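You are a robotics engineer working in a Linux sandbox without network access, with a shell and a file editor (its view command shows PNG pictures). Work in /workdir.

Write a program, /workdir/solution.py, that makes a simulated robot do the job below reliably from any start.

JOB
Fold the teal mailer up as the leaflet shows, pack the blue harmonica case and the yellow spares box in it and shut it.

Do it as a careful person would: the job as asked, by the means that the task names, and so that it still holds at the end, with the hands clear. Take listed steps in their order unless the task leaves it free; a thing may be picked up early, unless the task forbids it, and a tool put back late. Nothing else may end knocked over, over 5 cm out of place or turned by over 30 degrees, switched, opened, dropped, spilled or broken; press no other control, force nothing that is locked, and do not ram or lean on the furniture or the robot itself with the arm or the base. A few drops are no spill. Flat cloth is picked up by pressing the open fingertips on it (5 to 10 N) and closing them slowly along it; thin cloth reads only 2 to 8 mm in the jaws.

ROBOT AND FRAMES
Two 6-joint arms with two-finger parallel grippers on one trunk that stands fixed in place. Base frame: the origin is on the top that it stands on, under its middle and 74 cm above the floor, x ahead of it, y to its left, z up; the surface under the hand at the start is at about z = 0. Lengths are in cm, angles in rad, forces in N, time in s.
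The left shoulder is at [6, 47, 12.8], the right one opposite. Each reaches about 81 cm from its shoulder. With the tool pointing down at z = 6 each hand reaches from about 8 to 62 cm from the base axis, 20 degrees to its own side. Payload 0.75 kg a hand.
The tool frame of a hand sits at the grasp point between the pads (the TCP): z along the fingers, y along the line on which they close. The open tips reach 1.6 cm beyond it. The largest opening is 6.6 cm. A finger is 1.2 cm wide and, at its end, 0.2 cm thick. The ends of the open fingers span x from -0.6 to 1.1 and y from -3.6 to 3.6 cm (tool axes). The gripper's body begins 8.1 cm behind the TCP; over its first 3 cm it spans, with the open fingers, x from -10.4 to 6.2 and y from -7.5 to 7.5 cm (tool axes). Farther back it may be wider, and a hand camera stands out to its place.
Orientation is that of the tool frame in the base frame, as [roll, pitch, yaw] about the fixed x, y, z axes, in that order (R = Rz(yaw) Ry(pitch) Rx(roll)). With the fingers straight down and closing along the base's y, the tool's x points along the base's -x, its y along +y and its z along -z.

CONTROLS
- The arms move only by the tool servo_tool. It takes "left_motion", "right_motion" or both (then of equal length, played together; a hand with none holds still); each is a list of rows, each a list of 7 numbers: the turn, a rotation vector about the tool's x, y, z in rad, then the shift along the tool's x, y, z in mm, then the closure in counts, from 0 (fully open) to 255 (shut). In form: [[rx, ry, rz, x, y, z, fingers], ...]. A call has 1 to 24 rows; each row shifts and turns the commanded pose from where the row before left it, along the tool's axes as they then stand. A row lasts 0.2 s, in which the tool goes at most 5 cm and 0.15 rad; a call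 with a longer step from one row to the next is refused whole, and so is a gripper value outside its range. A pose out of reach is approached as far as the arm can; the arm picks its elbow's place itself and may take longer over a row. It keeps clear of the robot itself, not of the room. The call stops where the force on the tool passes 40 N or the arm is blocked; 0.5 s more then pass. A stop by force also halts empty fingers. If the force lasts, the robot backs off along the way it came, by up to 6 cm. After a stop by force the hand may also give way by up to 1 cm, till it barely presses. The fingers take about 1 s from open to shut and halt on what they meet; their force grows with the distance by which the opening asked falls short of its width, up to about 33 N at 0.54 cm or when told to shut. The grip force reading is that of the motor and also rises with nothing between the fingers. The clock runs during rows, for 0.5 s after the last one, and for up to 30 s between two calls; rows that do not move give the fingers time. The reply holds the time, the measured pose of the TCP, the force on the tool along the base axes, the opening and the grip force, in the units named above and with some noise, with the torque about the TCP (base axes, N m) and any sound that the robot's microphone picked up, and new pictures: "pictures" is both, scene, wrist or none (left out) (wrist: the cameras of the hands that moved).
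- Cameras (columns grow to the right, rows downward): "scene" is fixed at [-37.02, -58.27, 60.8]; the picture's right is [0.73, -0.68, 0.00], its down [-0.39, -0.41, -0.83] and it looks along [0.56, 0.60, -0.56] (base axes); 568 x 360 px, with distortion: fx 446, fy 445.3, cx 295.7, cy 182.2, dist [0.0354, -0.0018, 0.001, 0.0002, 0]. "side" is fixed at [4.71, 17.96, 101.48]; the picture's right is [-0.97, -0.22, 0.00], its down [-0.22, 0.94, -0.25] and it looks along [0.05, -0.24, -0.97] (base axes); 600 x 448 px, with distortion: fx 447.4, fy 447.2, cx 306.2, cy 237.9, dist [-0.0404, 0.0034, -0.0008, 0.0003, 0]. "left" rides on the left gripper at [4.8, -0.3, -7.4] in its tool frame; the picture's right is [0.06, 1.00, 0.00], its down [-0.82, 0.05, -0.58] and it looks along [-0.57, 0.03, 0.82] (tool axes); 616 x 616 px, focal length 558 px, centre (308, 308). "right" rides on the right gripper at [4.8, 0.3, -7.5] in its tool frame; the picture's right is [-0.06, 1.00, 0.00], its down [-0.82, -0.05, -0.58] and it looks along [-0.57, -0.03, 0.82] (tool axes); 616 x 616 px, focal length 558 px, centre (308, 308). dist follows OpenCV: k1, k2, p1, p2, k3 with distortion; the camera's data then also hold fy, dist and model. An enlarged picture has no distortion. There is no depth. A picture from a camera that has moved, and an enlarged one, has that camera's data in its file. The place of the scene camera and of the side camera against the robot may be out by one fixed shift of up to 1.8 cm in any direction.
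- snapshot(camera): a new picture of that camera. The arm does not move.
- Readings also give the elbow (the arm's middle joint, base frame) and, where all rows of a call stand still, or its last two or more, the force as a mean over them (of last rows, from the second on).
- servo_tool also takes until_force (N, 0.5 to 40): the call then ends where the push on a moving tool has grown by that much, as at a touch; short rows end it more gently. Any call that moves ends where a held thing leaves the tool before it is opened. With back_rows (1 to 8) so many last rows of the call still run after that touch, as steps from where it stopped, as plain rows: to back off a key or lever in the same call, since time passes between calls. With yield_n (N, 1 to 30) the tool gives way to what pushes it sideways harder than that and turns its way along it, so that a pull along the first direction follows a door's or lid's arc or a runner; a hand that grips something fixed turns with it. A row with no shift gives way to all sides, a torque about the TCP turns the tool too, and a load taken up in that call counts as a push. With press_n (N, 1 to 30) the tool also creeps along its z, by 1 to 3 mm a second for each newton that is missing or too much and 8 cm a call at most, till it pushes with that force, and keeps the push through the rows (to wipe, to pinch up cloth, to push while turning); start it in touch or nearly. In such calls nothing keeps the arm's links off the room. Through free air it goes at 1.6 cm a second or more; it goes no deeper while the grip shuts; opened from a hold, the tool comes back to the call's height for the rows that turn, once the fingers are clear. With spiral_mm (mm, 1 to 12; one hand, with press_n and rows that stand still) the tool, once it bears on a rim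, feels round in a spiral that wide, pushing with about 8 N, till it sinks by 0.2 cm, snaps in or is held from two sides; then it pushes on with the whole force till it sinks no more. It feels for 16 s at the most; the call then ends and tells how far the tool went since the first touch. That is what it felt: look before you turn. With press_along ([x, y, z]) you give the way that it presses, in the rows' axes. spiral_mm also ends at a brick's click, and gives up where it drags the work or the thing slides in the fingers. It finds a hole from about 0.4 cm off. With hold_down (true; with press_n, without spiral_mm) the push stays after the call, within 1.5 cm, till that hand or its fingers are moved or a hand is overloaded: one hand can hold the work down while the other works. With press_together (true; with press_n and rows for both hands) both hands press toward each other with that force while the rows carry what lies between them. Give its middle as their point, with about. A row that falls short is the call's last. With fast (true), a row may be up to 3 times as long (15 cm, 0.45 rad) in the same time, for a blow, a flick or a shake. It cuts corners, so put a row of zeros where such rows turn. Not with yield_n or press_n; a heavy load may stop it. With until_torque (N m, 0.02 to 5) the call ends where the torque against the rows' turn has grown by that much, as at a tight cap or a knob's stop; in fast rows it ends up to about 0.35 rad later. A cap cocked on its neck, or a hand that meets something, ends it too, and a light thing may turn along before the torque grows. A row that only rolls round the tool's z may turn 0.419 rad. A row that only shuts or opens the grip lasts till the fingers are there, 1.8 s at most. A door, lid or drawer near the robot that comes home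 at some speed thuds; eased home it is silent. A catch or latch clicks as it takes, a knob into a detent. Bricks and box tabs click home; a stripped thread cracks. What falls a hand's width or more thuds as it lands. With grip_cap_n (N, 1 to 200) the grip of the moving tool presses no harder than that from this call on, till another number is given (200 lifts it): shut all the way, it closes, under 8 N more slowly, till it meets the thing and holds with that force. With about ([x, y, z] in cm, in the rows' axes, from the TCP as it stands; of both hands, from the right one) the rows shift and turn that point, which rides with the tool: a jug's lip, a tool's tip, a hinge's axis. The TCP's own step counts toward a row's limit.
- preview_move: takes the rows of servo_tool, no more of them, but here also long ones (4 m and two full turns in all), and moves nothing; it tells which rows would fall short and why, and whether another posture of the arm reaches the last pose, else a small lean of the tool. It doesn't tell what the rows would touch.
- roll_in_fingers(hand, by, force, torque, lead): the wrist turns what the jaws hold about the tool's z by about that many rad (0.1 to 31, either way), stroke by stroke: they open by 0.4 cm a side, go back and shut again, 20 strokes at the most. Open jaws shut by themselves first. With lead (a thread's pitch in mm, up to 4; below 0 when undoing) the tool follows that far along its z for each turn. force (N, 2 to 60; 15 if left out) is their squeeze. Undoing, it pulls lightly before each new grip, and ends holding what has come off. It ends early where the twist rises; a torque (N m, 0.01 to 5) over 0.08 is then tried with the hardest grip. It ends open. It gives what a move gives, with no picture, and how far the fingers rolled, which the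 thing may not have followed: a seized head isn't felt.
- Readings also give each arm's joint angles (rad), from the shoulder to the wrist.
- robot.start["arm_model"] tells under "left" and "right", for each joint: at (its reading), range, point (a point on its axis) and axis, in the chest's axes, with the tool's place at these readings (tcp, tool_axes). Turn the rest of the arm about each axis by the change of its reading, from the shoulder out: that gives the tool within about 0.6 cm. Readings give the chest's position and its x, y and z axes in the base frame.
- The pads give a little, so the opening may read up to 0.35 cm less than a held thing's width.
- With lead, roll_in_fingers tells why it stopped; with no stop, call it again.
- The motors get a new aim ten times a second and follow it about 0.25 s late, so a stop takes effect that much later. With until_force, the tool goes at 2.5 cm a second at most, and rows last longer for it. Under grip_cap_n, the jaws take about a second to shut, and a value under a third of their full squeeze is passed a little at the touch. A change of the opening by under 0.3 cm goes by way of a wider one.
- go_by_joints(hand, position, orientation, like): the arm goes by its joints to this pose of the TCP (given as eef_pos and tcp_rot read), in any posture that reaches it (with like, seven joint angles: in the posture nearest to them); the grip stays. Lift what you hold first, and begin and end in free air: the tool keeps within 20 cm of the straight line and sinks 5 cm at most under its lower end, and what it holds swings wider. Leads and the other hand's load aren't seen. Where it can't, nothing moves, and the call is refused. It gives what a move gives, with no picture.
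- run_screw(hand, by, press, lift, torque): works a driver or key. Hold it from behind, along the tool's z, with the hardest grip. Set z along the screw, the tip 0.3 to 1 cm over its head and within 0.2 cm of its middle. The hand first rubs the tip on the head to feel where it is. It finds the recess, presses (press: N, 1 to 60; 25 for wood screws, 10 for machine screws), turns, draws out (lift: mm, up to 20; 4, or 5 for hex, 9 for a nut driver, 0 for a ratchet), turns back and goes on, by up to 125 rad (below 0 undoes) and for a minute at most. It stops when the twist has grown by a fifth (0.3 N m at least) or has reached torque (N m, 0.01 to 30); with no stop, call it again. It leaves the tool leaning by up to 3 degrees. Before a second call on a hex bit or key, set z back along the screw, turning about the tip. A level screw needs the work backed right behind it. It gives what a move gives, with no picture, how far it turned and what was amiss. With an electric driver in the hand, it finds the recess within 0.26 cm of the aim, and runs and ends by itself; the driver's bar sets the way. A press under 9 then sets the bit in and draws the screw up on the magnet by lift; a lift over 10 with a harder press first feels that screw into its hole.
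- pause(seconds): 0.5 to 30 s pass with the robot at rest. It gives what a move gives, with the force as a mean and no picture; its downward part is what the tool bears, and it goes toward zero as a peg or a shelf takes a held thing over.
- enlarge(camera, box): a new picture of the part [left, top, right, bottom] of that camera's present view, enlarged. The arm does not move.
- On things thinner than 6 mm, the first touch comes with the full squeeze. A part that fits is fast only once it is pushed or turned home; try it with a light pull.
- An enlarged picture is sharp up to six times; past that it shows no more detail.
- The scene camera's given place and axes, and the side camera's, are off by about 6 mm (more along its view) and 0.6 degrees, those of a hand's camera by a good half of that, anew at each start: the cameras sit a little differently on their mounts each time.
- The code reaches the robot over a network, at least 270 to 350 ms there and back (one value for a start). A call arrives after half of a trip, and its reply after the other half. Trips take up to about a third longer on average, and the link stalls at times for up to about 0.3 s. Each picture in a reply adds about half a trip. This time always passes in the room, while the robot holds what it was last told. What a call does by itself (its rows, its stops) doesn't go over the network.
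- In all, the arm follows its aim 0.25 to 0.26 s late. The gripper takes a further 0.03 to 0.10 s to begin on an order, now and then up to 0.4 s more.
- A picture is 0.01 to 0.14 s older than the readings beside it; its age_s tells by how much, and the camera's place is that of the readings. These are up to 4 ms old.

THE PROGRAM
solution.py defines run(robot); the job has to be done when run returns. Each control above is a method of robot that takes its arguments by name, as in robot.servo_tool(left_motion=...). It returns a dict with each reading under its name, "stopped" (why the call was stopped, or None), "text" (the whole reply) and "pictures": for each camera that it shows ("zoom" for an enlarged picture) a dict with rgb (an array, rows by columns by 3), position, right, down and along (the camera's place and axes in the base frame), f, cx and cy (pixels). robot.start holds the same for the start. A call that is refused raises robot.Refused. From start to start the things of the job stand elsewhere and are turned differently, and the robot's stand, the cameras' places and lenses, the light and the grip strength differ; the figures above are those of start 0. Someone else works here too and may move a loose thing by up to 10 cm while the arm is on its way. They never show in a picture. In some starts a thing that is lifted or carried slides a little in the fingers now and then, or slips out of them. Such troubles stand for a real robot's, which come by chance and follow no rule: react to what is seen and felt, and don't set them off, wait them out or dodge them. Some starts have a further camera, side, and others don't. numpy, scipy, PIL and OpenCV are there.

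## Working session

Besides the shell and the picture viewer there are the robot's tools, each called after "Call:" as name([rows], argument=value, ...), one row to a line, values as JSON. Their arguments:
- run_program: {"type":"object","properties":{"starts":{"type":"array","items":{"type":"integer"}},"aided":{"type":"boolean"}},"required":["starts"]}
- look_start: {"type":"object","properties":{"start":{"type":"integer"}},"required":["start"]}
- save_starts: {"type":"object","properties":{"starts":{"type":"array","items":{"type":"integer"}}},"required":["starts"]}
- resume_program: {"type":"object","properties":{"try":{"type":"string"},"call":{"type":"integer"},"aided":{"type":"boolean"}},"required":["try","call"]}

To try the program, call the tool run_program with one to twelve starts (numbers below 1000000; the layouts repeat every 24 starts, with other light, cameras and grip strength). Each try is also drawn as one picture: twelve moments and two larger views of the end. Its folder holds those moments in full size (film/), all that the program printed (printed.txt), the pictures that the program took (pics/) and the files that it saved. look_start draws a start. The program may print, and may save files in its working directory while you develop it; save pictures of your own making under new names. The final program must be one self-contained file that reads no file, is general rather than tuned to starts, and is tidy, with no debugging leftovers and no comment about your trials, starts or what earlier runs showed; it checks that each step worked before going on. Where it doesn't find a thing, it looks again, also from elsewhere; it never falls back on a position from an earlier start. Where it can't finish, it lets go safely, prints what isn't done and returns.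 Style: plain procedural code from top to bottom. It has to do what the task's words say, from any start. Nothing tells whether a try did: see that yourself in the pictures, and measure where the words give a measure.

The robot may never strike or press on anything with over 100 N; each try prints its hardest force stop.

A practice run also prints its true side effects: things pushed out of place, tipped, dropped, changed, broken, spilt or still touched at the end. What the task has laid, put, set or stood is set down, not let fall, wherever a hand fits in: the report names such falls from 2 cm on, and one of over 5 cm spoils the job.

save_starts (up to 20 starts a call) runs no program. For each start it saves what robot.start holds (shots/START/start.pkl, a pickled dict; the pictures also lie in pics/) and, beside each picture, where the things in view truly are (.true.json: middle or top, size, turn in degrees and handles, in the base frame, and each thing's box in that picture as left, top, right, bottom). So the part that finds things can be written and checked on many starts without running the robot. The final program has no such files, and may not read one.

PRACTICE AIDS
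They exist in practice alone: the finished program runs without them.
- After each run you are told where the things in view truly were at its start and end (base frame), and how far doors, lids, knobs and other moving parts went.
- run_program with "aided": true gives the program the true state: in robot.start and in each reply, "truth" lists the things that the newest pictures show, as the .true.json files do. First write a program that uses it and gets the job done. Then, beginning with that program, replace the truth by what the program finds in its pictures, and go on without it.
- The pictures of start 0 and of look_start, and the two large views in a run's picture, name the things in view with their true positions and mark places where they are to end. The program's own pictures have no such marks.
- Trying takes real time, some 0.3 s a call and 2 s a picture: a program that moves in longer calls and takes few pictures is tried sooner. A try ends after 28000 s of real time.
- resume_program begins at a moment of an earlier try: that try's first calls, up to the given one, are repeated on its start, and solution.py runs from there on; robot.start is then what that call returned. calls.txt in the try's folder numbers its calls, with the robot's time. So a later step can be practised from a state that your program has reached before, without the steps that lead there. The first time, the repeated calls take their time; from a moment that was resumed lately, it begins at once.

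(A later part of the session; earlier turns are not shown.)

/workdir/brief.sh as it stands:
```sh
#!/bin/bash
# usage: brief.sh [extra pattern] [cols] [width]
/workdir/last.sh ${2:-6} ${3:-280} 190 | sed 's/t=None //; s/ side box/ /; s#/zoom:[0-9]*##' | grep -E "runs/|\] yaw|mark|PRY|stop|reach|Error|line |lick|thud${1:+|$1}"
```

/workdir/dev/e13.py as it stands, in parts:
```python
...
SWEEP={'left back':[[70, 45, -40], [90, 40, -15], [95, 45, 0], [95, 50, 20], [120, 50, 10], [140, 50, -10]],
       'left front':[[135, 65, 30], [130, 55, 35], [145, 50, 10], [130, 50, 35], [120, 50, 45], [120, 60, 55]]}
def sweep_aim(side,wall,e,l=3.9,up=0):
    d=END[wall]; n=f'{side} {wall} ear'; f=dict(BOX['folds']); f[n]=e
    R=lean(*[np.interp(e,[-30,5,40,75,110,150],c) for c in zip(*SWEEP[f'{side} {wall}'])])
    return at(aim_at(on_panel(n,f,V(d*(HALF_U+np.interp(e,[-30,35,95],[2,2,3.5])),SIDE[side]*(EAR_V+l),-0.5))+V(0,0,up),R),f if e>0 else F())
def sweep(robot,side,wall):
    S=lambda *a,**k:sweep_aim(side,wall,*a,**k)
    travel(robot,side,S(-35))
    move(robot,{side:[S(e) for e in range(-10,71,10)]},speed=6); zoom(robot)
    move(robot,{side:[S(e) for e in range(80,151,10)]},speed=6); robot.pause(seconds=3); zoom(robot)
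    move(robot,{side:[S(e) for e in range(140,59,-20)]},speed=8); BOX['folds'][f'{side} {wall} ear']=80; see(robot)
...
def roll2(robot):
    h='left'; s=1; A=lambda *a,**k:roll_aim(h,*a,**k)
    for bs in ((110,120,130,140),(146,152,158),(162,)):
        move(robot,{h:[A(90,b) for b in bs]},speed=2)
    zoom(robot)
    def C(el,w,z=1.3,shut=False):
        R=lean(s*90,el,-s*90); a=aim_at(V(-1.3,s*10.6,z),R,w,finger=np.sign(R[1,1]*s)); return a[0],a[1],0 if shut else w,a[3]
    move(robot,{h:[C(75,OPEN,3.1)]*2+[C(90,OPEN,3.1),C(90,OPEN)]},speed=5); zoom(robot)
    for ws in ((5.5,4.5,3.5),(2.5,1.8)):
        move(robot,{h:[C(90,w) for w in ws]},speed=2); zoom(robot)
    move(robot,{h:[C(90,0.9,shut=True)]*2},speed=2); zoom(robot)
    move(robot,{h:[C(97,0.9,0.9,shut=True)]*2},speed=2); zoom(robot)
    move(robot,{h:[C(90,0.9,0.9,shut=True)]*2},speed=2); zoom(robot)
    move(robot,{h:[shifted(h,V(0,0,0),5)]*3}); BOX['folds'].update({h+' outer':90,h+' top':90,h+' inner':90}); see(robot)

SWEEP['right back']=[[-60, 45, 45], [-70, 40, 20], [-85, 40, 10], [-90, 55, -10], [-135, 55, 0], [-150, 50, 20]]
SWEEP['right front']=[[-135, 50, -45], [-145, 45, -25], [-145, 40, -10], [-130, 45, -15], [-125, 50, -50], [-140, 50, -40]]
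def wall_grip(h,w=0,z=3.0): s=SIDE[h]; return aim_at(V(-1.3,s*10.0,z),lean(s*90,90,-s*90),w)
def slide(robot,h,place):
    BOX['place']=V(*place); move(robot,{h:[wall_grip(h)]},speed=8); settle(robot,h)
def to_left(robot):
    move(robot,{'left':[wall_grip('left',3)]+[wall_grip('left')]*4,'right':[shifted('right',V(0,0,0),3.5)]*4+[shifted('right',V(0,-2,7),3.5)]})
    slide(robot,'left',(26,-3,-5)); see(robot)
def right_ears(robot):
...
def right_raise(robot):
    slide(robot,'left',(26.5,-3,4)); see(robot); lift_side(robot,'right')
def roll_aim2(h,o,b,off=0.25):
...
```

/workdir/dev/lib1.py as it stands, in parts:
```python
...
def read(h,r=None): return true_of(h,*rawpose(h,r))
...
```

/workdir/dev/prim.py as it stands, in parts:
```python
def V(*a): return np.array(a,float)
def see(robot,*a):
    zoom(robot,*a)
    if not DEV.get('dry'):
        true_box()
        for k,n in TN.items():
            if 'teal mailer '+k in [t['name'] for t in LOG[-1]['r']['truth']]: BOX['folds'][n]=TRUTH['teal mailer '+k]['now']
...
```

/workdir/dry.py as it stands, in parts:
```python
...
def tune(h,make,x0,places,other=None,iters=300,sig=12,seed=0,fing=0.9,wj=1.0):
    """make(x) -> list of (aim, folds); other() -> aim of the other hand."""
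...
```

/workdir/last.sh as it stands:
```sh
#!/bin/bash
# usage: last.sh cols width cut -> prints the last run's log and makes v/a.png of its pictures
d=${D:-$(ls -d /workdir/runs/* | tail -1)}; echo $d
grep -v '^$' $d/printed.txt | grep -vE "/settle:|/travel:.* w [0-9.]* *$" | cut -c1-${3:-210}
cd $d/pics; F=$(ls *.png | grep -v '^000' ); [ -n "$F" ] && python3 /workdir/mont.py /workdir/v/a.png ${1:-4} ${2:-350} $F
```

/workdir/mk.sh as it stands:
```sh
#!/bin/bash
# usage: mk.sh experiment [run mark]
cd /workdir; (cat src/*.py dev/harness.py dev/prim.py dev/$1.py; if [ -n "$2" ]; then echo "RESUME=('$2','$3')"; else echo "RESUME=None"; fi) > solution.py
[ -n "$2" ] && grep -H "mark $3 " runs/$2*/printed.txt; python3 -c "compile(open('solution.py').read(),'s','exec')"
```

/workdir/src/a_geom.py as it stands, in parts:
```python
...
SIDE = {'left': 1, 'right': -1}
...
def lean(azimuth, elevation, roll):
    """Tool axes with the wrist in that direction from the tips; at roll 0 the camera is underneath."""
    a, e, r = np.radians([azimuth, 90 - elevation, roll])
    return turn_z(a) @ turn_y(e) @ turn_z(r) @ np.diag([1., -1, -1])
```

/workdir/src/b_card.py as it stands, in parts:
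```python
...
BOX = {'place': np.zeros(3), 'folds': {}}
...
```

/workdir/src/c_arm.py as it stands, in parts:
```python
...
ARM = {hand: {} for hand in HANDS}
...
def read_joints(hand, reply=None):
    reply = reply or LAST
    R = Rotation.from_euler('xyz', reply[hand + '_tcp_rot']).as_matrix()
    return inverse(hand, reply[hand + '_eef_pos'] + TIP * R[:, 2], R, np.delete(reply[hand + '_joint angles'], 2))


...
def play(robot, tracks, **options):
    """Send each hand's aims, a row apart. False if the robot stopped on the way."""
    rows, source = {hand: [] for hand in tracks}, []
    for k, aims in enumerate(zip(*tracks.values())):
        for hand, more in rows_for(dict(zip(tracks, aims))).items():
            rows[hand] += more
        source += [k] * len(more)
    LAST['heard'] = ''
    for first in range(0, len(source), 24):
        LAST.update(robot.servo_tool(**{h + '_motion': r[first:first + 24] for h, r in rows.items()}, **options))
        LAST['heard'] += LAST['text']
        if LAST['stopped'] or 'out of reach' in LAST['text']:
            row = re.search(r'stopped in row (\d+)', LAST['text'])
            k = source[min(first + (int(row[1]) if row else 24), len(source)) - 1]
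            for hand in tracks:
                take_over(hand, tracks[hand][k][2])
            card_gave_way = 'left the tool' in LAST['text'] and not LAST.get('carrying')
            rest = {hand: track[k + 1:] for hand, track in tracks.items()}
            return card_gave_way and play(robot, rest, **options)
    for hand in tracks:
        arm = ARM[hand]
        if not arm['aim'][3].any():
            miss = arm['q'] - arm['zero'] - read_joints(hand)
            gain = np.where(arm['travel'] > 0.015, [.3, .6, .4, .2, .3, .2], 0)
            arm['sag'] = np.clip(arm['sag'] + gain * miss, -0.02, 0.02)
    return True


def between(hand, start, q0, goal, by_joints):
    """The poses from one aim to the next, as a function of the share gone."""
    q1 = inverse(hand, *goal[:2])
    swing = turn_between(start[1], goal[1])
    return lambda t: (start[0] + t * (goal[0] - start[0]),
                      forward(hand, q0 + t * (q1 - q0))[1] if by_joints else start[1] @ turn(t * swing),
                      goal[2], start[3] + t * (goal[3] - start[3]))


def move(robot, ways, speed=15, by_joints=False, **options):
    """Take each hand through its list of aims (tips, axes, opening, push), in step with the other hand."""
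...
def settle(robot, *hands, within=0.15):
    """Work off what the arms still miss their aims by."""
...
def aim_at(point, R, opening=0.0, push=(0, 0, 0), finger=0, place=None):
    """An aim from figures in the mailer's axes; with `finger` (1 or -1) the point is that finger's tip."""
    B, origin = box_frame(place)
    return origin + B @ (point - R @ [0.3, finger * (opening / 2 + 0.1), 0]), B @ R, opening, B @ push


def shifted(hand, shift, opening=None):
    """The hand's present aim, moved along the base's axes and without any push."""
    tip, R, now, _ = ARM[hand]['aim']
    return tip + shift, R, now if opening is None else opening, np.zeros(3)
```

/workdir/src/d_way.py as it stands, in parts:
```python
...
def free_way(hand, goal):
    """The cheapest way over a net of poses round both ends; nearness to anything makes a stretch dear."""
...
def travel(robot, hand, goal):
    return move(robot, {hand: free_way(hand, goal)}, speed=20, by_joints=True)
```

```bash
cd /workdir && python3 - <<'E'
s=open('dev/e13.py').read()
s=s.replace("[[-60, 45, 45], [-70, 40, 20], [-85, 40, 10], [-90, 55, -10], [-135, 55, 0], [-150, 50, 20]]","[[-100, 45, 40], [-90, 35, 10], [-85, 35, 10], [-100, 35, 0], [-110, 35, -15], [-120, 35, -15]]")
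s=s.replace("slide(robot,'left',(26,-3,-5))","slide(robot,'left',(26,-3,6))").replace("slide(robot,'left',(26.5,-3,4)); see(robot); ","")
s=s.replace("def to_left(robot):\n","def to_left(robot):\n    BOX['folds'].update({'left outer':90,'left top':90,'left inner':90})\n")
open('dev/e13.py','w').write(s)
E
./mk.sh e13; python3 dry.py 9 | sed -n '/mark roll2/,$p'; ./mk.sh e13 036 roll2
```

```text
=== mark roll2 at call 126
t=225 to_left:641  r -elbow -2.56 @1/7
=== mark to_left at call 129
t=243 right_ears/sweep:588  r card 0.81 cam-right front ear@8/8
t=252 sweep/travel:413  r -elbow -2.63 @38/38
t=258 right_ears/sweep:587  r -elbow -2.65 @2/10; r limit 0.08 q6@10/10; r q5 0.22 @10/10
t=261 right_ears/sweep:588  r q5 0.01 @6/11; r -jump -2.99 @1/11
t=264 right_ears/sweep:589  r q5 0.02 @4/8; r -jump -2.05 @4/8; r -elbow -2.60 @8/8
=== mark right_ears at call 147
t=269 pry/travel:413  r -elbow -2.62 @2/21; r limit -0.07 q4@18/21; r -jump -6.14 @18/21
t=276 grab/pry:509  r limit 0.08 q4@6/8
t=277 grab/pry:511  r limit 0.08 q4@1/2
t=280 grab/shovel:514  r limit -0.04 q6@4/8; r -jump -6.12 @4/8; r -elbow -2.57 @8/8
t=284 grab/shovel:515  r -elbow -2.56 @1/14
t=291 right_raise/lift_side:651  r limit -0.06 q6@4/19; r -jump -6.16 @4/19
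t=294 right_raise/lift_side:652  r limit 0.02 q4@1/12
=== mark right_raise at call 162
t=301 roll/travel:413  r limit -0.06 q6@4/28; r -jump -6.17 @4/28; r base 1.65 body@26/28; r -elbow -2.66 @28/28
t=306 right_roll/roll:663  r -elbow -2.63 @1/13
t=309 right_roll/roll:664  r limit -0.07 q4@8/8
t=312 right_roll/roll:665  r limit -0.09 q4@2/10; r -jump -6.27 @2/10; arms 2.82 rail@3/10
t=314 right_roll/roll:666  r limit -0.09 q4@1/5
t=315 right_roll/roll:668  r limit -0.09 q4@1/3
t=317 right_roll/roll:669  r limit -0.09 q4@4/4
t=318 right_roll/roll:670  r limit -0.09 q4@1/3
=== mark right_roll at call 180
runs/036_start9/printed.txt:=== mark roll2 at call 146
```

Call:
resume_program(try="036_start9", call=146, aided=true)

```text
start 9: the program ran to its end; ended at 419 s after 60 calls; force stops 5, the hardest at 45 N; side effects: harp mailer left side is still touched; harp mailer left inner is still touched; harp mailer right dust is still touched; picture: runs/037_start9/film.png
truly, at the start (base frame, cm): teal mailer middle [12.3, -14.1, 0.2], turned -93.0 degrees; blue harmonica case middle [12.8, 26.3, 1.8], turned -109.0 degrees; teal mailer inside top [12.7, -14.2, 0.3], turned -93.0 degrees; yellow spares box middle [6.0, 28.7, 1.3], turned -109.0 degrees; teal mailer left lid wing middle [31.2, -3.1, 0.2], turned to 0.0 degrees (shut 90.0, open 0.0); teal mailer lid middle [30.7, -15.0, 0.2], turned to -0.0 degrees (shut 90.0, open 0.0); teal mailer tuck flap middle [39.5, -15.5, 0.2], turned to -0.0 degrees (shut 90.0, open 0.0); teal mailer left back ear middle [22.0, -2.1, 0.2], turned to 0.0 degrees (shut 90.0, open 0.0); mailer leaflet middle [55.9, -16.1, 13.3], turned -106.0 degrees; teal mailer back wall middle [21.6, -14.6,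 0.2], turned to -0.0 degrees (shut 90.0, open 0.0); teal mailer right lid wing middle [30.1, -26.9, 0.2], turned to 0.0 degrees (shut 90.0, open 0.0); teal mailer left outer wall middle [13.0, -0.2, 0.2], turned to -0.0 degrees (shut 90.0, open 0.0); teal mailer right back ear middle [20.8, -27.1, 0.2], turned to 0.0 degrees (shut 90.0, open 0.0); teal mailer left wall top middle [13.2, 3.8, 0.2], turned to 0.0 degrees (shut 90.0, open 0.0); teal mailer left inner wall middle [13.4, 7.7, 0.2], turned to 0.0 degrees (shut 90.0, open 0.0); red patch lead middle [41.2, 24.2, 0.3]
truly, at the end (base frame, cm): teal mailer middle [27.0, -2.1, 0.7], turned -95.0 degrees; blue harmonica case middle [12.8, 26.3, 1.8], turned -109.0 degrees; teal mailer inside top [27.4, -2.1, 0.8], turned -95.0 degrees; yellow spares box middle [6.0, 28.7, 1.3], turned -109.0 degrees; teal mailer left front ear middle [25.1, 8.1, 4.5], turned to 89.9 degrees (shut 90.0, open 0.0); teal mailer left outer wall middle [28.2, 8.2, 4.4], turned to 90.3 degrees (shut 90.0, open 0.0); teal mailer left inner wall middle [28.2, 7.5, 4.5], turned to 98.1 degrees (shut 90.0, open 0.0); teal mailer right lid wing middle [30.9, -12.1, 12.7], turned to 80.0 degrees (shut 90.0, open 0.0); teal mailer left wall top middle [28.6, 7.8, 8.0], turned to 82.2 degrees (shut 90.0, open 0.0); teal mailer right back ear middle [30.2, -12.5, 4.1], turned to 86.9 degrees (shut 90.0, open 0.0); teal mailer left back ear middle [31.8, 7.6, 4.1], turned to 89.9 degrees (shut 90.0, open 0.0); teal mailer right front ear middle [20.9, -14.1, 4.8], turned to 2.6 degrees (shut 90.0, open 0.0); teal mailer right outer wall middle [25.9, -16.0, 0.8], turned to 2.1 degrees (shut 90.0, open 0.0); teal mailer front wall middle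 [21.8, -1.7, 4.9], turned to 89.6 degrees (shut 90.0, open 0.0); teal mailer right wall top middle [25.6, -20.0, 1.0], turned to 7.0 degrees (shut 90.0, open 0.0); teal mailer lid middle [34.4, -2.7, 12.7], turned to 12.3 degrees (shut 90.0, open 0.0)
truly, parts that move: teal mailer left lid wing turns from 90 (shut) to 0 (open) degrees: 0 at the start, 0 to 1.4 on the way, 1.2 at the end; teal mailer lid turns from 90 (shut) to 0 (open) degrees: -0 at the start, -2.3 to 12.3 on the way, 12.3 at the end; teal mailer tuck flap turns from 90 (shut) to 0 (open) degrees: -0 at the start, -0 to -0 on the way, -0 at the end; teal mailer left back ear turns from 90 (shut) to 0 (open) degrees: 0 at the start, 0 to 93.6 on the way, 89.9 at the end; teal mailer back wall turns from 90 (shut) to 0 (open) degrees: -0 at the start, -0 to 88 on the way, 82.9 at the end; teal mailer right lid wing turns from 90 (shut) to 0 (open) degrees: 0 at the start, -1.4 to 80 on the way, 80 at the end; teal mailer left outer wall turns from 90 (shut) to 0 (open) degrees: -0 at the start, -0 to 90.5 on the way, 90.3 at the end; teal mailer right back ear turns from 90 (shut) to 0 (open) degrees: 0 at the start, -14.1 to 150.6 on the way, 86.9 at the end
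```

```bash
cd /workdir && ./brief.sh "roll:"
```

```text
/workdir/runs/037_start9
147 t=292.8 to_left:641 | l -1.5 10.2 1.3 e -2 2 -17 F -9 28 -0 w 0.84 | r -5.8 -7.0 12.5 e 5 3 9 F -0 4 -10 w 3.50 heard: click, click
150 see [26.2, -2.9, 2.0] yaw6 tilt1 BW=86 FW=90 LBE=90 LFE=90 LIW=100 LOW=90 LWT=80 RFE=-23
=== mark to_left at call 150
154 sweep [25.8, -3.1, 2.4] yaw3 tilt1 FW=90 LBE=90 LFE=90 LIW=100 LOW=90 LWT=80 RBE=68 RFE=-23
157 sweep [26.6, -2.9, 2.5] yaw7 tilt1 BW=86 FW=90 LBE=90 LFE=90 LIW=100 LOW=90 LWT=80 RBE=151 RFE=-23
159 see [26.6, -2.9, 2.5] yaw7 tilt1 FW=90 LBE=90 LFE=90 LIW=100 LOW=90 LWT=80 RBE=87 RFE=-23
163 sweep [28.6, -2.3, 3.1] yaw16 tilt3 BW=86 FW=90 LBE=90 LFE=90 LIW=100 LOW=90 LWT=80 RBE=87 RFE=5 ROW=-3
164 t=337.2 right_ears/sweep:588 | r -2.0 -11.5 3.8 e 12 -45 2 F -6 -1 -11 w 0.00 right hand out of reach, approached as far as the arm can: row 1 (row 1: joint 6 at its end (1 is at the sho
166 sweep [28.7, -2.3, 3.3] yaw17 tilt3 BW=86 FW=90 LBE=90 LFE=90 LIW=100 LOW=90 LWT=80 RBE=87 RFE=5 ROW=-3
167 t=344.4 right_ears/sweep:589 | r -1.7 -10.0 3.3 e 9 23 4 F 6 8 -4 w 0.00 right hand out of reach, approached as far as the arm can: row 9 (row 9: the arm can't take that pose from this p
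168 see [29.0, -1.7, 2.9] yaw17 tilt2 BW=86 FW=90 LBE=90 LFE=90 LIW=100 LOW=90 LWT=81 RBE=87 ROW=-2
=== mark right_ears at call 168
169 t=349.2 pry/travel:413 | r -11.0 -10.5 10.7 e -80 126 71 F 1 2 -10 w 0.00 right hand out of reach, approached as far as the arm can: row 13 (row 13: joint 6 at its end (1 is at the shoul
170 t=350.8 grab/pry:504 | r -10.3 -11.7 10.2 e -73 113 86 F -7 -4 0 w 6.61 right hand out of reach, approached as far as the arm can: row 1 (row 1: joint 6 at its end (1 is at the shoulder)
171 t=352.0 grab/pry:505 | r -10.3 -12.6 8.3 e -73 96 76 F 1 1 6 w 6.61 right hand out of reach, approached as far as the arm can: row 2 (row 2: joint 6 at its end (1 is at the shoulder); sh
174 t=368.2 grab/pry:506 | r -5.7 -20.6 0.2 e -27 23 -3 F 3 1 4 w 0.00 stopped in row 20 (right hand): the force on the tool passed its limit at 40 N (the readings are from after the stop); 
PRY missed
175 t=370.1 grab/pry:508 | r -5.1 -20.3 1.2 e -21 30 1 F -13 10 15 w 6.13 right hand out of reach, approached as far as the arm can: row 5 (row 5: joint 6 at its end (1 is at the shoulder); 
178 shovel [26.8, -3.1, 2.7] yaw7 tilt1 BW=86 FW=90 LBE=90 LFE=90 LIW=99 LOW=90 LWT=81 RBE=87 ROW=-2
181 lift_side [26.9, -3.2, 3.1] yaw7 tilt1 BW=86 FW=90 LBE=90 LFE=90 LIW=99 LOW=90 LWT=82 RBE=87 RFE=3 RIW=26 RWT=14
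182 t=383.2 right_raise/lift_side:651 | r -3.4 -20.0 7.3 e -4 -66 -51 F 1 1 -10 w 0.34 right hand out of reach, approached as far as the arm can: row 5 (row 5: joint 6 at its end (1 is at th
183 lift_side [27.0, -3.3, 4.0] yaw7 tilt6 BW=86 FW=90 LBE=90 LFE=90 LIW=98 LOW=90 LWT=82 RBE=87 RFE=3 RIW=35 ROW=3 RWT=16
184 t=384.9 right_raise/lift_side:652 | r -3.4 -20.0 7.4 e -4 -7 -66 F 6 4 -9 w 0.31 right hand out of reach, approached as far as the arm can: row 1 (row 1: joint 6 at its end (1 is at the 
185 see [27.0, -3.3, 4.0] yaw8 tilt6 BW=86 FW=90 LBE=90 LFE=90 LIW=98 LOW=90 LWT=82 RBE=87 RFE=3 RIW=35 ROW=3 RWT=16
=== mark right_raise at call 185
190 see [28.4, -3.3, 3.0] yaw3 tilt9 BW=86 FW=90 LBE=90 LFE=90 LIW=98 LOW=90 LWT=82 RBE=87 RFE=3 RIW=32 ROW=3 RWT=19
191 t=393.7 roll/travel:413 | r 2.1 -19.0 8.1 e 40 49 26 F 0 1 -12 w 2.58 right hand out of reach, approached as far as the arm can: row 1 (row 1: joint 6 at its end (1 is at the shoulder); 
192 t=399.6 right_roll/roll:663 | r -0.6 -21.7 8.5 e 7 -98 -24 F 10 7 -1 w 6.58 
193 t=402.9 right_roll/roll:663 | r -0.8 -12.1 11.8 e 5 -3 8 F -7 -9 0 w 6.58 
194 roll [25.8, -2.7, 0.4] yaw-10 tilt2 BW=86 FW=90 LBE=90 LFE=90 LIW=98 LOW=90 LWT=82 RBE=87 RFE=3 RLW=20
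195 t=405.8 right_roll/roll:664 | r 0.1 -8.4 8.3 e 14 -7 14 F -6 -21 6 w 6.05 right hand out of reach, approached as far as the arm can: row 8 (row 8: joint 4 at its end (1 is at the shoulde
196 roll [26.4, -2.5, 0.4] yaw-6 tilt3 BW=86 FW=90 LBE=90 LFE=90 LIW=98 LOW=90 LWT=82 RBE=87 RFE=3 RLW=47
197 t=408.0 right_roll/roll:665 | r 0.4 -8.5 8.1 e 17 2 54 F 7 10 6 w 6.08 right hand out of reach, approached as far as the arm can: row 4 (row 4: joint 4 at its end (1 is at the shoulder);
198 roll [26.5, -2.3, 0.4] yaw-6 tilt3 BW=85 FW=90 LBE=90 LFE=90 LIW=98 LOW=90 LWT=82 L=-2 RBE=87 RFE=3 RLW=48
199 t=410.8 right_roll/roll:666 | r 0.4 -8.6 7.7 e 17 12 60 F -0 -2 2 w 3.78 stopped in row 8 (right hand): the force on the tool passed its limit at 45 N (the readings are from after the st
200 roll [26.8, -2.2, 0.5] yaw-5 tilt4 BW=83 FW=90 LBE=90 LFE=90 LIW=98 LOW=90 LWT=82 L=6 RBE=87 RFE=3 RLW=56
201 t=413.5 right_roll/roll:668 | r 0.1 -8.6 7.4 e 14 14 61 F -2 0 4 w 0.00 stopped in row 7 (right hand): the force on the tool passed its limit at 42 N (the readings are from after the sto
202 roll [27.0, -2.1, 0.6] yaw-5 tilt5 FW=90 LBE=90 LFE=90 LIW=98 LOW=90 LWT=82 L=7 RBE=87 RFE=3 RLW=79 ROW=2 RWT=7
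203 t=416.1 right_roll/roll:669 | r 0.1 -8.7 7.4 e 14 13 65 F -5 -6 29 w 0.00 right hand out of reach, approached as far as the arm can: row 6 (row 6: joint 4 at its end (1 is at the shoulde
204 roll [27.0, -2.1, 0.6] yaw-5 tilt5 FW=90 LBE=90 LFE=90 LIW=98 LOW=90 LWT=82 L=6 RBE=87 RFE=3 RLW=79 ROW=2 RWT=7
205 t=418.2 right_roll/roll:670 | r -0.5 -8.5 7.2 e -6 2 -3 F -11 -7 34 w 4.98 
206 see [27.0, -2.1, 0.7] yaw-5 tilt6 FW=90 LBE=90 LFE=90 LIW=98 LOW=90 LWT=82 L=12 RBE=87 RFE=3 RLW=80 ROW=2 RWT=7
=== mark right_roll at call 206
```

View /workdir/v/a.png

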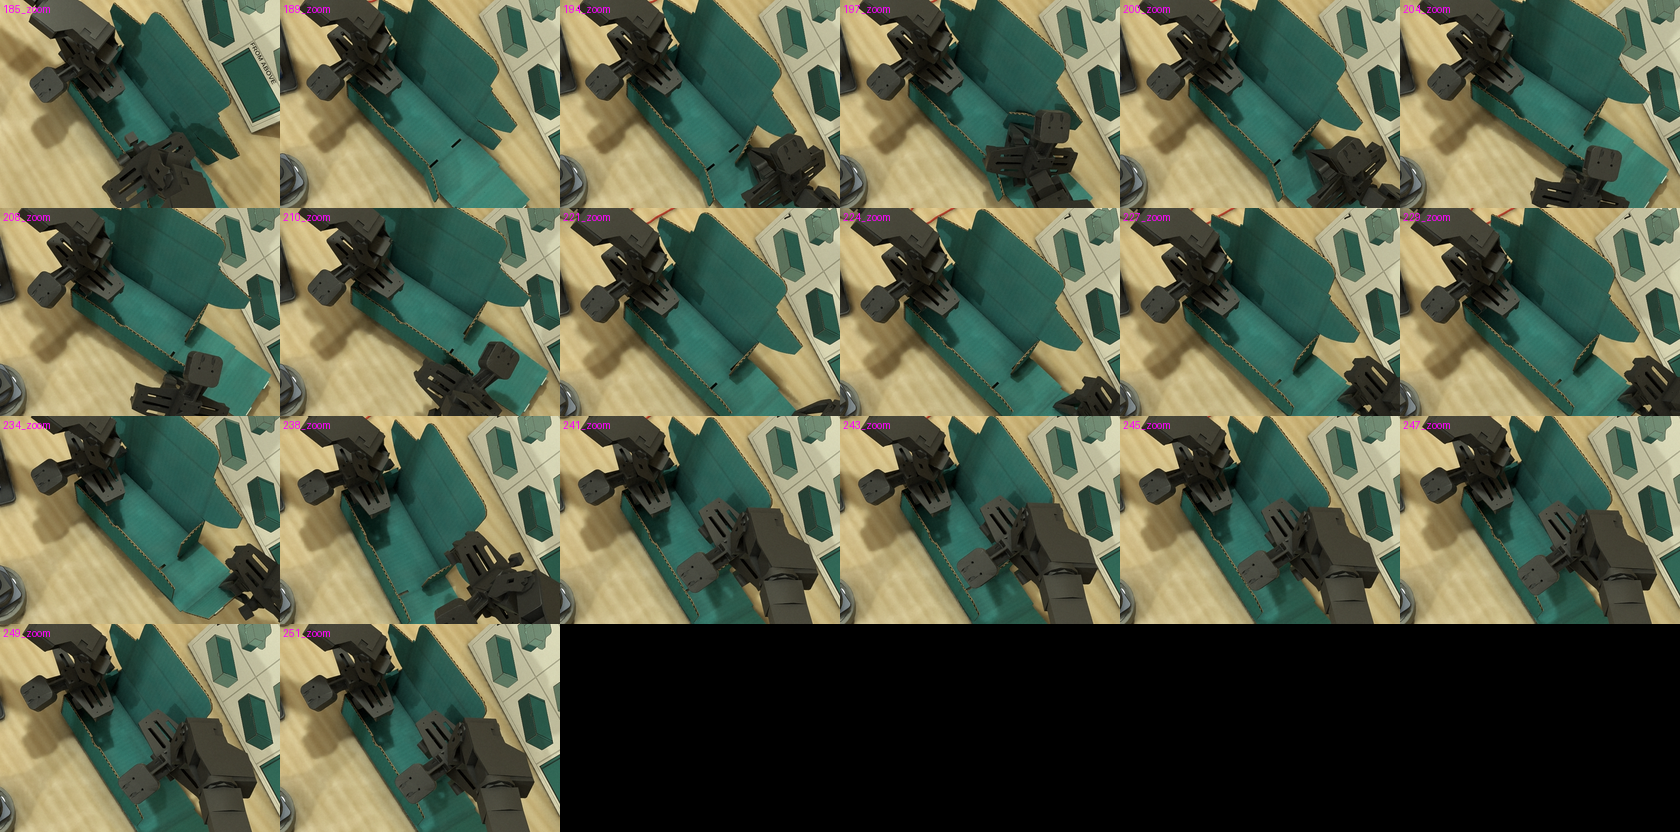

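```bash
cd /workdir && grep -n "heard" runs/03*/printed.txt | cut -c1-220; sed -n '/^135/,/^146/p' runs/036_start9/printed.txt | grep -v zoom | cut -c1-150; tail -4 runs/036_start9/calls.txt | cut -c1-200
```

```text
runs/037_start9/printed.txt:1:147 t=292.8 to_left:641 | l -1.5 10.2 1.3 e -2 2 -17 F -9 28 -0 w 0.84 | r -5.8 -7.0 12.5 e 5 3 9 F -0 4 -10 w 3.50 heard: click, click
135 t=278.7 roll2:621 | l -1.0 8.8 1.8 e 3 0 5 F -8 25 -1 w 3.75 stopped in row 6 (left hand): the held thing left the tool; the commanded pose is now
137 t=280.6 roll2:621 | l -1.0 9.3 1.8 e 3 -3 5 F 10 -29 5 w 2.30 
139 t=283.3 roll2:622 | l -1.1 10.0 1.8 e 2 -1 5 F 1 -0 -0 w 0.84 
141 t=285.5 roll2:623 | l -1.0 9.9 1.8 e 3 -1 9 F -3 17 11 w 0.92 
143 t=287.6 roll2:624 | l -1.0 9.9 1.7 e 3 -1 8 F 10 -24 12 w 0.87 
145 t=289.6 roll2:625 | l -1.3 10.1 1.0 e 0 1 1 F -6 21 -1 w 5.01 
143 287.6 s servo_tool
144 287.9 s enlarge
145 289.6 s servo_tool
146 289.9 s enlarge
```

```bash
cd /workdir && cat > /tmp/s.py <<'E'
import pickle
for r in ('035','036','037'):
  for e in pickle.load(open(f'runs/{r}_start9/log.pkl','rb')):
    if 'r' in e and 'heard' in e['r']['text']: print(r,e['n'],e['r']['text'])
    if 'r' in e and r!='035' and e['n'] in (140,142,144,146,150):
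        print(e['n'],[ {k:v for k,v in t.items() if k in('centre','now','tilt')} for t in e['r']['truth'] if t['name'] in('teal mailer','teal mailer left inner wall','teal mailer left wall top','teal mailer left outer wall')])
E
python3 - < /tmp/s.py
```

```text
140 [{'centre': [23.7, -18.2, 0.2], 'tilt': 0}, {'centre': [23.9, -7.9, 3.8], 'now': 90.0}, {'centre': [23.9, -8.5, 4.1], 'now': 109.7}, {'centre': [23.9, -8.2, 7.6], 'now': 70.4}]
142 [{'centre': [23.8, -18.2, 0.2], 'tilt': 0}, {'centre': [24.0, -8.6, 4.0], 'now': 100.9}, {'centre': [24.0, -7.9, 3.8], 'now': 90.3}, {'centre': [24.0, -8.3, 7.5], 'now': 79.4}]
144 [{'centre': [23.8, -18.3, 0.2], 'tilt': 0}, {'centre': [24.0, -7.9, 3.8], 'now': 89.7}, {'centre': [24.0, -8.6, 4.0], 'now': 100.7}, {'centre': [24.0, -8.3, 7.5], 'now': 79.6}]
146 [{'centre': [23.8, -18.3, 0.2], 'tilt': 0}, {'centre': [24.0, -7.9, 3.8], 'now': 89.7}, {'centre': [24.0, -8.6, 4.0], 'now': 99.6}, {'centre': [24.0, -8.2, 7.5], 'now': 79.8}]
037 147 clock: 292.8
left_eef_pos: [22.03, -8.16, 3.13]
left_tcp_rot: [-3.136, 0.05, -0.039]
left_ft_force: [-9.1, 28.5, -0.5]
left_torque: [-0.41, -0.12, 0.06]
left_width: 0.84
left_grip_force: 21.9
left_joint angles: [1.272, 0.956, 0.0, 0.688, 0.045, 1.52, -1.911]
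left_elbow: [14.2, 20.29, 25.18]
right_eef_pos: [17.85, -25.77, 14.09]
right_tcp_rot: [3.119, -0.408, 1.522]
right_ft_force: [-0.2, 4.3, -9.9]
right_torque: [0.24, -0.28, -0.11]
right_width: 3.5
right_grip_force: 0.0
right_joint angles: [0.881, -0.579, 0.0, 2.447, 0.274, 0.944, 2.381]
right_elbow: [-1.3, -55.8, 41.2]
left joints allow a turn about the tool's z of: [1.047, -4.887]
right joints allow a turn about the tool's z of: [0.698, -5.411]
chest position: [-0.01, -0.01, 12.8]
chest axes: [[1.0, 0.0, 0.0], [0.0, 1.0, 0.0], [0.0, 0.0, 1.0]]
heard: click, click
150 [{'centre': [26.2, -2.9, 2.0], 'tilt': 1}, {'centre': [25.1, 7.5, 5.5], 'now': 89.7}, {'centre': [25.1, 6.8, 5.7], 'now': 99.9}, {'centre': [25.1, 7.2, 9.2], 'now': 80.5}]
```

```bash
cd /workdir && python3 - <<'E'
s=open('src/c_arm.py').read()
a=s.index('    for hand in tracks:\n        arm = ARM[hand]\n        if not arm'); b=s.index('    return True\n',a)
s=s[:a]+s[b:]
s=s.replace('''def between(hand''','''def learn_sag(hand):
    """After a free move: note how far each joint that has moved well hangs behind."""
    arm = ARM[hand]
    miss = arm['q'] - arm['zero'] - read_joints(hand)
    gain = np.where(arm['travel'] > 0.015, [.3, .6, .4, .2, .3, .2], 0)
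    arm['sag'] = np.clip(arm['sag'] + gain * miss, -0.02, 0.02)


def between(hand''')
open('src/c_arm.py','w').write(s)
s=open('src/d_way.py').read()
s=s.replace('''    return move(robot, {hand: free_way(hand, goal)}, speed=20, by_joints=True)''','''    arrived = move(robot, {hand: free_way(hand, goal)}, speed=20, by_joints=True)
    learn_sag(hand)
    return arrived''')
open('src/d_way.py','w').write(s)
E
./mk.sh e13; cat > /tmp/s.py <<'E'
from dry import *
BOX['folds'].update({'back':86,'front':90,'left back ear':90,'left front ear':90,'left outer':90,'left top':90,'left inner':90,'right back ear':87,'right front ear':-20})
other=lambda:wall_grip('left')
def mk(wall):
    def make(x):
        SWEEP['right '+wall]=x; out=[]
        for e in (-35,-10,15,35,50,65,80,95,110,125,140,150):
            a=sweep_aim('right',wall,e); out.append((a,DEV['ff'][tuple(np.round(a[0],4))]))
        return out
    return make
for hd,x0 in eval(sys.argv[1]):
    print('heading',hd)
    tune('right',mk('front'),np.array(SWEEP['left front'])*[-1,1,-1]+x0,[(26,-3,hd-2),(26,-3,hd+2)],other,iters=400)
E
python3 - "[(6,[0,0,0]),(6,[-20,10,30])]" < /tmp/s.py > /tmp/o1 & python3 - "[(-20,[0,0,0]),(6,[25,-10,30])]" < /tmp/s.py; wait; cat /tmp/o1
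```

```text
heading -20
3.9 [[-140, 55, -40], [-145, 50, -20], [-145, 35, 10], [-135, 40, 0], [-120, 45, -35], [-125, 50, -65]]
   (26, -3, -22) 1.9fing 1.3fing 2.0fing 2.6fing 2.5fing 2.2fing 1.8fing 1.6fing 1.4fing 1.1fing 1.1fing 1.0fing
   (26, -3, -18) 1.9fing 1.3fing 2.0fing 2.6fing 2.5fing 2.2fing 1.8fing 1.6fing 1.4fing 1.1fing 1.1fing 1.0fing
   q [ 96   6 131 -51  45 152] [ 89   5 139 -85  41 136] [ 83   7 129 -66  30 165]
heading 6
2.5 [[-70, 45, 15], [-75, 40, 5], [-90, 40, -15], [-90, 40, -10], [-95, 35, -20], [-80, 30, -30]]
   (26, -3, 4) 1.1fing 1.5fing 1.5fing 1.6fing 2.0fing 2.2fing 2.4fing 2.5fing 2.2fing 2.1fing 1.8card 1.4card
   (26, -3, 8) 1.1fing 1.5fing 1.5fing 1.6fing 2.0fing 2.2fing 2.4fing 2.5fing 2.2fing 2.1fing 1.8card 1.4card
   q [  39    6  138   67   49 -146] [  37    8  137   85   43 -121] [  39   16  131   89   54 -111]
heading 6
5.2 [[-170, 45, -5], [-180, 40, 5], [-160, 50, -5], [-145, 55, -30], [-165, 65, -35], [-140, 60, -30]]
   (26, -3, 4) 2.8fing 1.5fing 2.3fing 1.9fing 1.5fing 1.3fing 1.1fing 1.0fing 1.0fing 1.1fing 1.1fing 1.0fing
   (26, -3, 8) 2.8fing 1.5fing 2.3fing 1.9fing 1.5fing 1.3fing 1.1fing 1.0fing 1.0fing 1.1fing 1.1fing 1.0fing
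   q [ 92   4 141 -70  46 135] [ 67   0 135 -47  20  98] [ 70   4 127 -28  23  75]
heading 6
5.3 [[-170, 45, -10], [-185, 35, 10], [-165, 40, 25], [-150, 45, -15], [-170, 50, -5], [-170, 50, 5]]
   (26, -3, 4) 2.8fing 1.6fing 2.4table 2.2fing 1.9fing 1.5fing 1.2fing 1.2fing 1.0fing 1.0fing 0.9fing 0.9fing
   (26, -3, 8) 2.8fing 1.6fing 2.4table 2.2fing 1.9fing 1.5fing 1.2fing 1.2fing 1.0fing 1.0fing 0.9fing 0.9fing
   q [ 92   4 141 -71  46 140] [ 73   2 141 -90  25 132] [ 82  10 124 -58  43 102]
```

```bash
cd /workdir && python3 - <<'E'
s=open('dev/e13.py').read()
s=s.replace("[[-135, 50, -45], [-145, 45, -25], [-145, 40, -10], [-130, 45, -15], [-125, 50, -50], [-140, 50, -40]]","[[-85, 45, 15], [-85, 40, 5], [-90, 40, -15], [-90, 40, -10], [-95, 35, -20], [-85, 32, -30]]")
s=s.replace("travel(robot,side,S(-35))","travel(robot,side,S(-50 if side=='right' else -35))").replace("range(-10,71,10)","range(-30,71,10)")
s=s.replace("def wall_grip(h,w=0,z=3.0): s=SIDE[h]; return aim_at(V(-1.3,s*10.0,z),lean(s*90,90,-s*90),w)","def wall_grip(h,w=0,z=1.3,F=0): s=SIDE[h]; return aim_at(V(-1.3,s*10.0,z),lean(s*90,90,-s*90),w,V(0,0,-F))")
s=s.replace("move(robot,{h:[wall_grip(h)]},speed=8); settle(robot,h)","move(robot,{h:[wall_grip(h)]},speed=8); settle(robot,h,within=0.3); move(robot,{h:[wall_grip(h,F=4)]})")
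s=s.replace("h+' inner':90}); see(robot)\ndef right_roll","h+' inner':90}); see(robot); move(robot,{h:[shifted(h,V(0,0,0),5)]*3}); move(robot,{h:[C(90,1.3)]*3}); move(robot,{h:[shifted(h,V(0,0,0),5)]*3})\ndef right_roll")
open('dev/e13.py','w').write(s)
E
./mk.sh e13; python3 dry.py 9 | sed -n '/mark roll2/,$p'
```

```text
=== mark roll2 at call 126
t=225 to_left:645  r -elbow -2.56 @1/7
=== mark to_left at call 130
t=235 sweep/travel:415  r card 0.29 block-right wing@39/39
t=245 right_ears/sweep:592  r card 0.81 cam-right front ear@8/8
t=251 sweep/travel:415  r -elbow -2.64 @8/10
t=255 right_ears/sweep:591  r -elbow -2.57 @1/15
=== mark right_ears at call 147
t=275 grab/shovel:518  r -elbow -2.57 @8/8
t=278 grab/shovel:519  r -elbow -2.56 @1/14
=== mark right_raise at call 162
t=297 roll/travel:415  r base 1.65 body@26/28; r -elbow -2.66 @28/28
t=302 right_roll/roll:667  r -elbow -2.63 @1/13
=== mark right_roll at call 184
```

```bash
cd /workdir && sed -i "s/S(-50 if side=='right' else -35)/S(-50 if (side,wall)==('right','front') else -35)/" dev/e13.py && ./mk.sh e13 036 roll2
```

```text
runs/036_start9/printed.txt:=== mark roll2 at call 146
```

Call:
resume_program(try="036_start9", call=146, aided=true)

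```text
start 9: the program ran to its end; ended at 434 s after 69 calls; force stops 5, the hardest at 49 N; side effects: harp mailer right inner is still touched; harp mailer left side is still touched; harp mailer left inner is still touched; picture: runs/038_start9/film.png
truly, at the start (base frame, cm): teal mailer middle [12.3, -14.1, 0.2], turned -93.0 degrees; blue harmonica case middle [12.8, 26.3, 1.8], turned -109.0 degrees; teal mailer inside top [12.7, -14.2, 0.3], turned -93.0 degrees; yellow spares box middle [6.0, 28.7, 1.3], turned -109.0 degrees; teal mailer left lid wing middle [31.2, -3.1, 0.2], turned to 0.0 degrees (shut 90.0, open 0.0); teal mailer lid middle [30.7, -15.0, 0.2], turned to -0.0 degrees (shut 90.0, open 0.0); teal mailer tuck flap middle [39.5, -15.5, 0.2], turned to -0.0 degrees (shut 90.0, open 0.0); teal mailer left back ear middle [22.0, -2.1, 0.2], turned to 0.0 degrees (shut 90.0, open 0.0); mailer leaflet middle [55.9, -16.1, 13.3], turned -106.0 degrees; teal mailer back wall middle [21.6, -14.6, 0.2], turned to -0.0 degrees (shut 90.0, open 0.0); teal mailer right lid wing middle [30.1, -26.9, 0.2], turned to 0.0 degrees (shut 90.0, open 0.0); teal mailer left outer wall middle [13.0, -0.2, 0.2], turned to -0.0 degrees (shut 90.0, open 0.0); teal mailer right back ear middle [20.8, -27.1, 0.2], turned to 0.0 degrees (shut 90.0, open 0.0); teal mailer left wall top middle [13.2, 3.8, 0.2], turned to 0.0 degrees (shut 90.0, open 0.0); teal mailer left inner wall middle [13.4, 7.7, 0.2], turned to 0.0 degrees (shut 90.0, open 0.0); red patch lead middle [41.2, 24.2, 0.3]
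truly, at the end (base frame, cm): teal mailer middle [24.5, -5.6, 1.3], turned -99.0 degrees; blue harmonica case middle [12.8, 26.3, 1.8], turned -109.0 degrees; teal mailer inside top [24.8, -5.7, 1.4], turned -99.0 degrees; yellow spares box middle [6.0, 28.7, 1.3], turned -109.0 degrees; teal mailer right inner wall middle [23.1, -13.8, 4.9], turned to 57.3 degrees (shut 90.0, open 0.0); teal mailer left front ear middle [22.8, 4.6, 5.3], turned to 89.5 degrees (shut 90.0, open 0.0); teal mailer left outer wall middle [26.1, 4.4, 5.4], turned to 89.7 degrees (shut 90.0, open 0.0); teal mailer left inner wall middle [26.0, 3.8, 5.5], turned to 97.7 degrees (shut 90.0, open 0.0); teal mailer right front ear middle [19.6, -15.1, 4.4], turned to 89.4 degrees (shut 90.0, open 0.0); teal mailer right outer wall middle [22.8, -16.0, 4.5], turned to 89.0 degrees (shut 90.0, open 0.0); teal mailer right wall top middle [22.8, -15.9, 8.1], turned to 97.0 degrees (shut 90.0, open 0.0); teal mailer right back ear middle [26.2, -16.2, 4.5], turned to 89.4 degrees (shut 90.0, open 0.0); teal mailer left back ear middle [29.3, 3.6, 5.4], turned to 89.5 degrees (shut 90.0, open 0.0); teal mailer left wall top middle [26.0, 3.9, 9.1], turned to 82.6 degrees (shut 90.0, open 0.0); teal mailer front wall middle [18.7, -4.9, 4.9], turned to 87.5 degrees (shut 90.0, open 0.0); teal mailer back wall middle [30.3, -6.7, 4.9], turned to 85.9 degrees (shut 90.0, open 0.0)
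truly, parts that move: teal mailer left lid wing turns from 90 (shut) to 0 (open) degrees: 0 at the start, 0 to 1.4 on the way, 1.2 at the end; teal mailer lid turns from 90 (shut) to 0 (open) degrees: -0 at the start, -0 to 0.3 on the way, 0.2 at the end; teal mailer tuck flap turns from 90 (shut) to 0 (open) degrees: -0 at the start, -0 to -0 on the way, -0 at the end; teal mailer left back ear turns from 90 (shut) to 0 (open) degrees: 0 at the start, 0 to 89.7 on the way, 89.5 at the end; teal mailer back wall turns from 90 (shut) to 0 (open) degrees: -0 at the start, -0 to 85.9 on the way, 85.9 at the end; teal mailer right lid wing turns from 90 (shut) to 0 (open) degrees: 0 at the start, 0 to 0.2 on the way, 0.2 at the end; teal mailer left outer wall turns from 90 (shut) to 0 (open) degrees: -0 at the start, -0 to 90.1 on the way, 89.7 at the end; teal mailer right back ear turns from 90 (shut) to 0 (open) degrees: 0 at the start, -14 to 152.8 on the way, 89.4 at the end
```

```bash
cd /workdir && ./brief.sh "roll:" | sed -E 's/L(BE|FE|IW|OW|WT)=[0-9]+ //g'
```

```text
/workdir/runs/038_start9
147 t=292.8 to_left:645 | l -1.6 10.1 0.2 e -3 1 -11 F -9 26 2 w 0.84 | r -5.8 -7.0 12.5 e 5 3 9 F -0 4 -10 w 3.50 heard: click, click
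152 see [26.3, -2.8, 1.1] yaw6 tilt1 BW=86 FW=90 RFE=-23
=== mark to_left at call 152
156 sweep [26.0, -2.9, 1.2] yaw4 tilt1 BW=86 FW=90 RBE=62 RFE=-23
159 sweep [26.7, -2.7, 1.4] yaw7 tilt1 BW=86 FW=90 RBE=153 RFE=-23
161 see [26.7, -2.8, 1.3] yaw7 tilt1 BW=86 FW=90 RBE=88 RFE=-23
164 sweep [27.2, -2.6, 1.3] yaw9 tilt2 BW=86 FW=90 RBE=88 RFE=71
167 sweep [26.5, -2.9, 1.4] yaw6 tilt1 BW=86 FW=90 RBE=88 RFE=137
169 see [26.5, -2.9, 1.4] yaw6 tilt1 BW=86 FW=90 RBE=88 RFE=78
=== mark right_ears at call 169
183 shovel [26.6, -2.8, 1.5] yaw6 tilt2 BW=86 FW=90 RBE=88 RFE=78 RIW=4 RWT=14
186 lift_side [26.5, -3.1, 1.7] yaw6 tilt1 BW=86 FW=90 RBE=88 RFE=78 RIW=13 ROW=5 RWT=26
188 lift_side [26.8, -2.9, 2.2] yaw7 tilt3 FW=88 RBE=88 RFE=87 RIW=3 ROW=66 RWT=14
190 see [26.6, -3.0, 1.9] yaw6 tilt1 BW=86 FW=88 RIW=4 ROW=31 RWT=15
=== mark right_raise at call 190
196 see [26.4, -3.2, 1.3] yaw-10 tilt1 BW=86 FW=88 RBE=88 RIW=4 RWT=15
199 t=404.3 right_roll/roll:667 | r -0.7 -11.8 11.7 e 6 0 8 F -5 -11 -1 w 6.55 
200 roll [26.4, -3.2, 1.3] yaw-10 tilt2 FW=88 RBE=89 RFE=89 RIW=7 ROW=88 RWT=21
201 t=407.7 right_roll/roll:668 | r -0.3 -7.4 8.0 e 10 3 11 F -3 -10 2 w 6.05 
202 roll [26.6, -3.1, 0.9] yaw-10 tilt4 FW=88 RBE=90 RFE=90 RIW=13 ROW=90 RWT=76
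203 t=410.4 right_roll/roll:669 | r -0.1 -7.7 7.7 e 12 10 50 F -2 -5 0 w 5.12 stopped in row 7 (right hand): the force on the tool passed its limit at 49 N (the readings are from after the s
204 roll [26.7, -2.9, 0.8] yaw-10 tilt4 FW=88 RBE=89 RFE=89 RIW=8 ROW=89 RWT=85
205 t=412.7 right_roll/roll:670 | r -0.1 -7.7 7.7 e 13 22 60 F -2 -3 2 w 4.17 stopped in row 5 (right hand): the force on the tool passed its limit at 44 N (the readings are from after the s
206 roll [26.9, -2.8, 0.7] yaw-10 tilt3 FW=88 RBE=90 RFE=90 RIW=5 ROW=90 RWT=88
207 t=417.3 right_roll/roll:672 | r -0.7 -7.9 3.8 e 6 21 25 F -3 -3 -3 w 0.00 stopped in row 17 (right hand): the force on the tool passed its limit at 40 N (the readings are from after the 
208 roll [26.6, -3.1, 0.8] yaw-10 tilt3 BW=86 FW=88 RBE=89 RFE=89 RIW=59 ROW=89 RWT=98
209 t=421.1 right_roll/roll:673 | r -1.2 -8.4 2.5 e 1 16 16 F 9 34 18 w 0.00 
210 roll [26.0, -4.0, 0.9] yaw-9 tilt4 BW=86 FW=88 RBE=89 RFE=89 RIW=64 ROW=89 RWT=98
211 t=428.9 right_roll/roll:674 | r -2.0 -6.7 3.3 e -7 34 24 F 2 26 -0 w 4.48 right hand out of reach, approached as far as the arm can: row 1 (row 1: the arm can't take that pose from this 
212 see [25.2, -4.6, 1.0] yaw-10 tilt4 BW=86 FW=88 RBE=89 RFE=89 RIW=58 ROW=89 RWT=97
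213 t=430.7 right_roll/roll:674 | r -1.0 -4.9 3.8 e -0 2 5 F -4 -6 1 w 4.90 stopped in row 2 (right hand): the force on the tool passed its limit at 47 N (the readings are from after the sto
214 t=432.4 right_roll/roll:674 | r -1.4 -8.2 2.3 e -1 18 10 F 8 34 18 w 0.00 
215 t=433.5 right_roll/roll:674 | r -1.6 -7.7 2.6 e -3 24 13 F 0 3 -0 w 1.12 stopped in row 1 (right hand): the force on the tool passed its limit at 43 N (the readings are from after the st
=== mark right_roll at call 215
```

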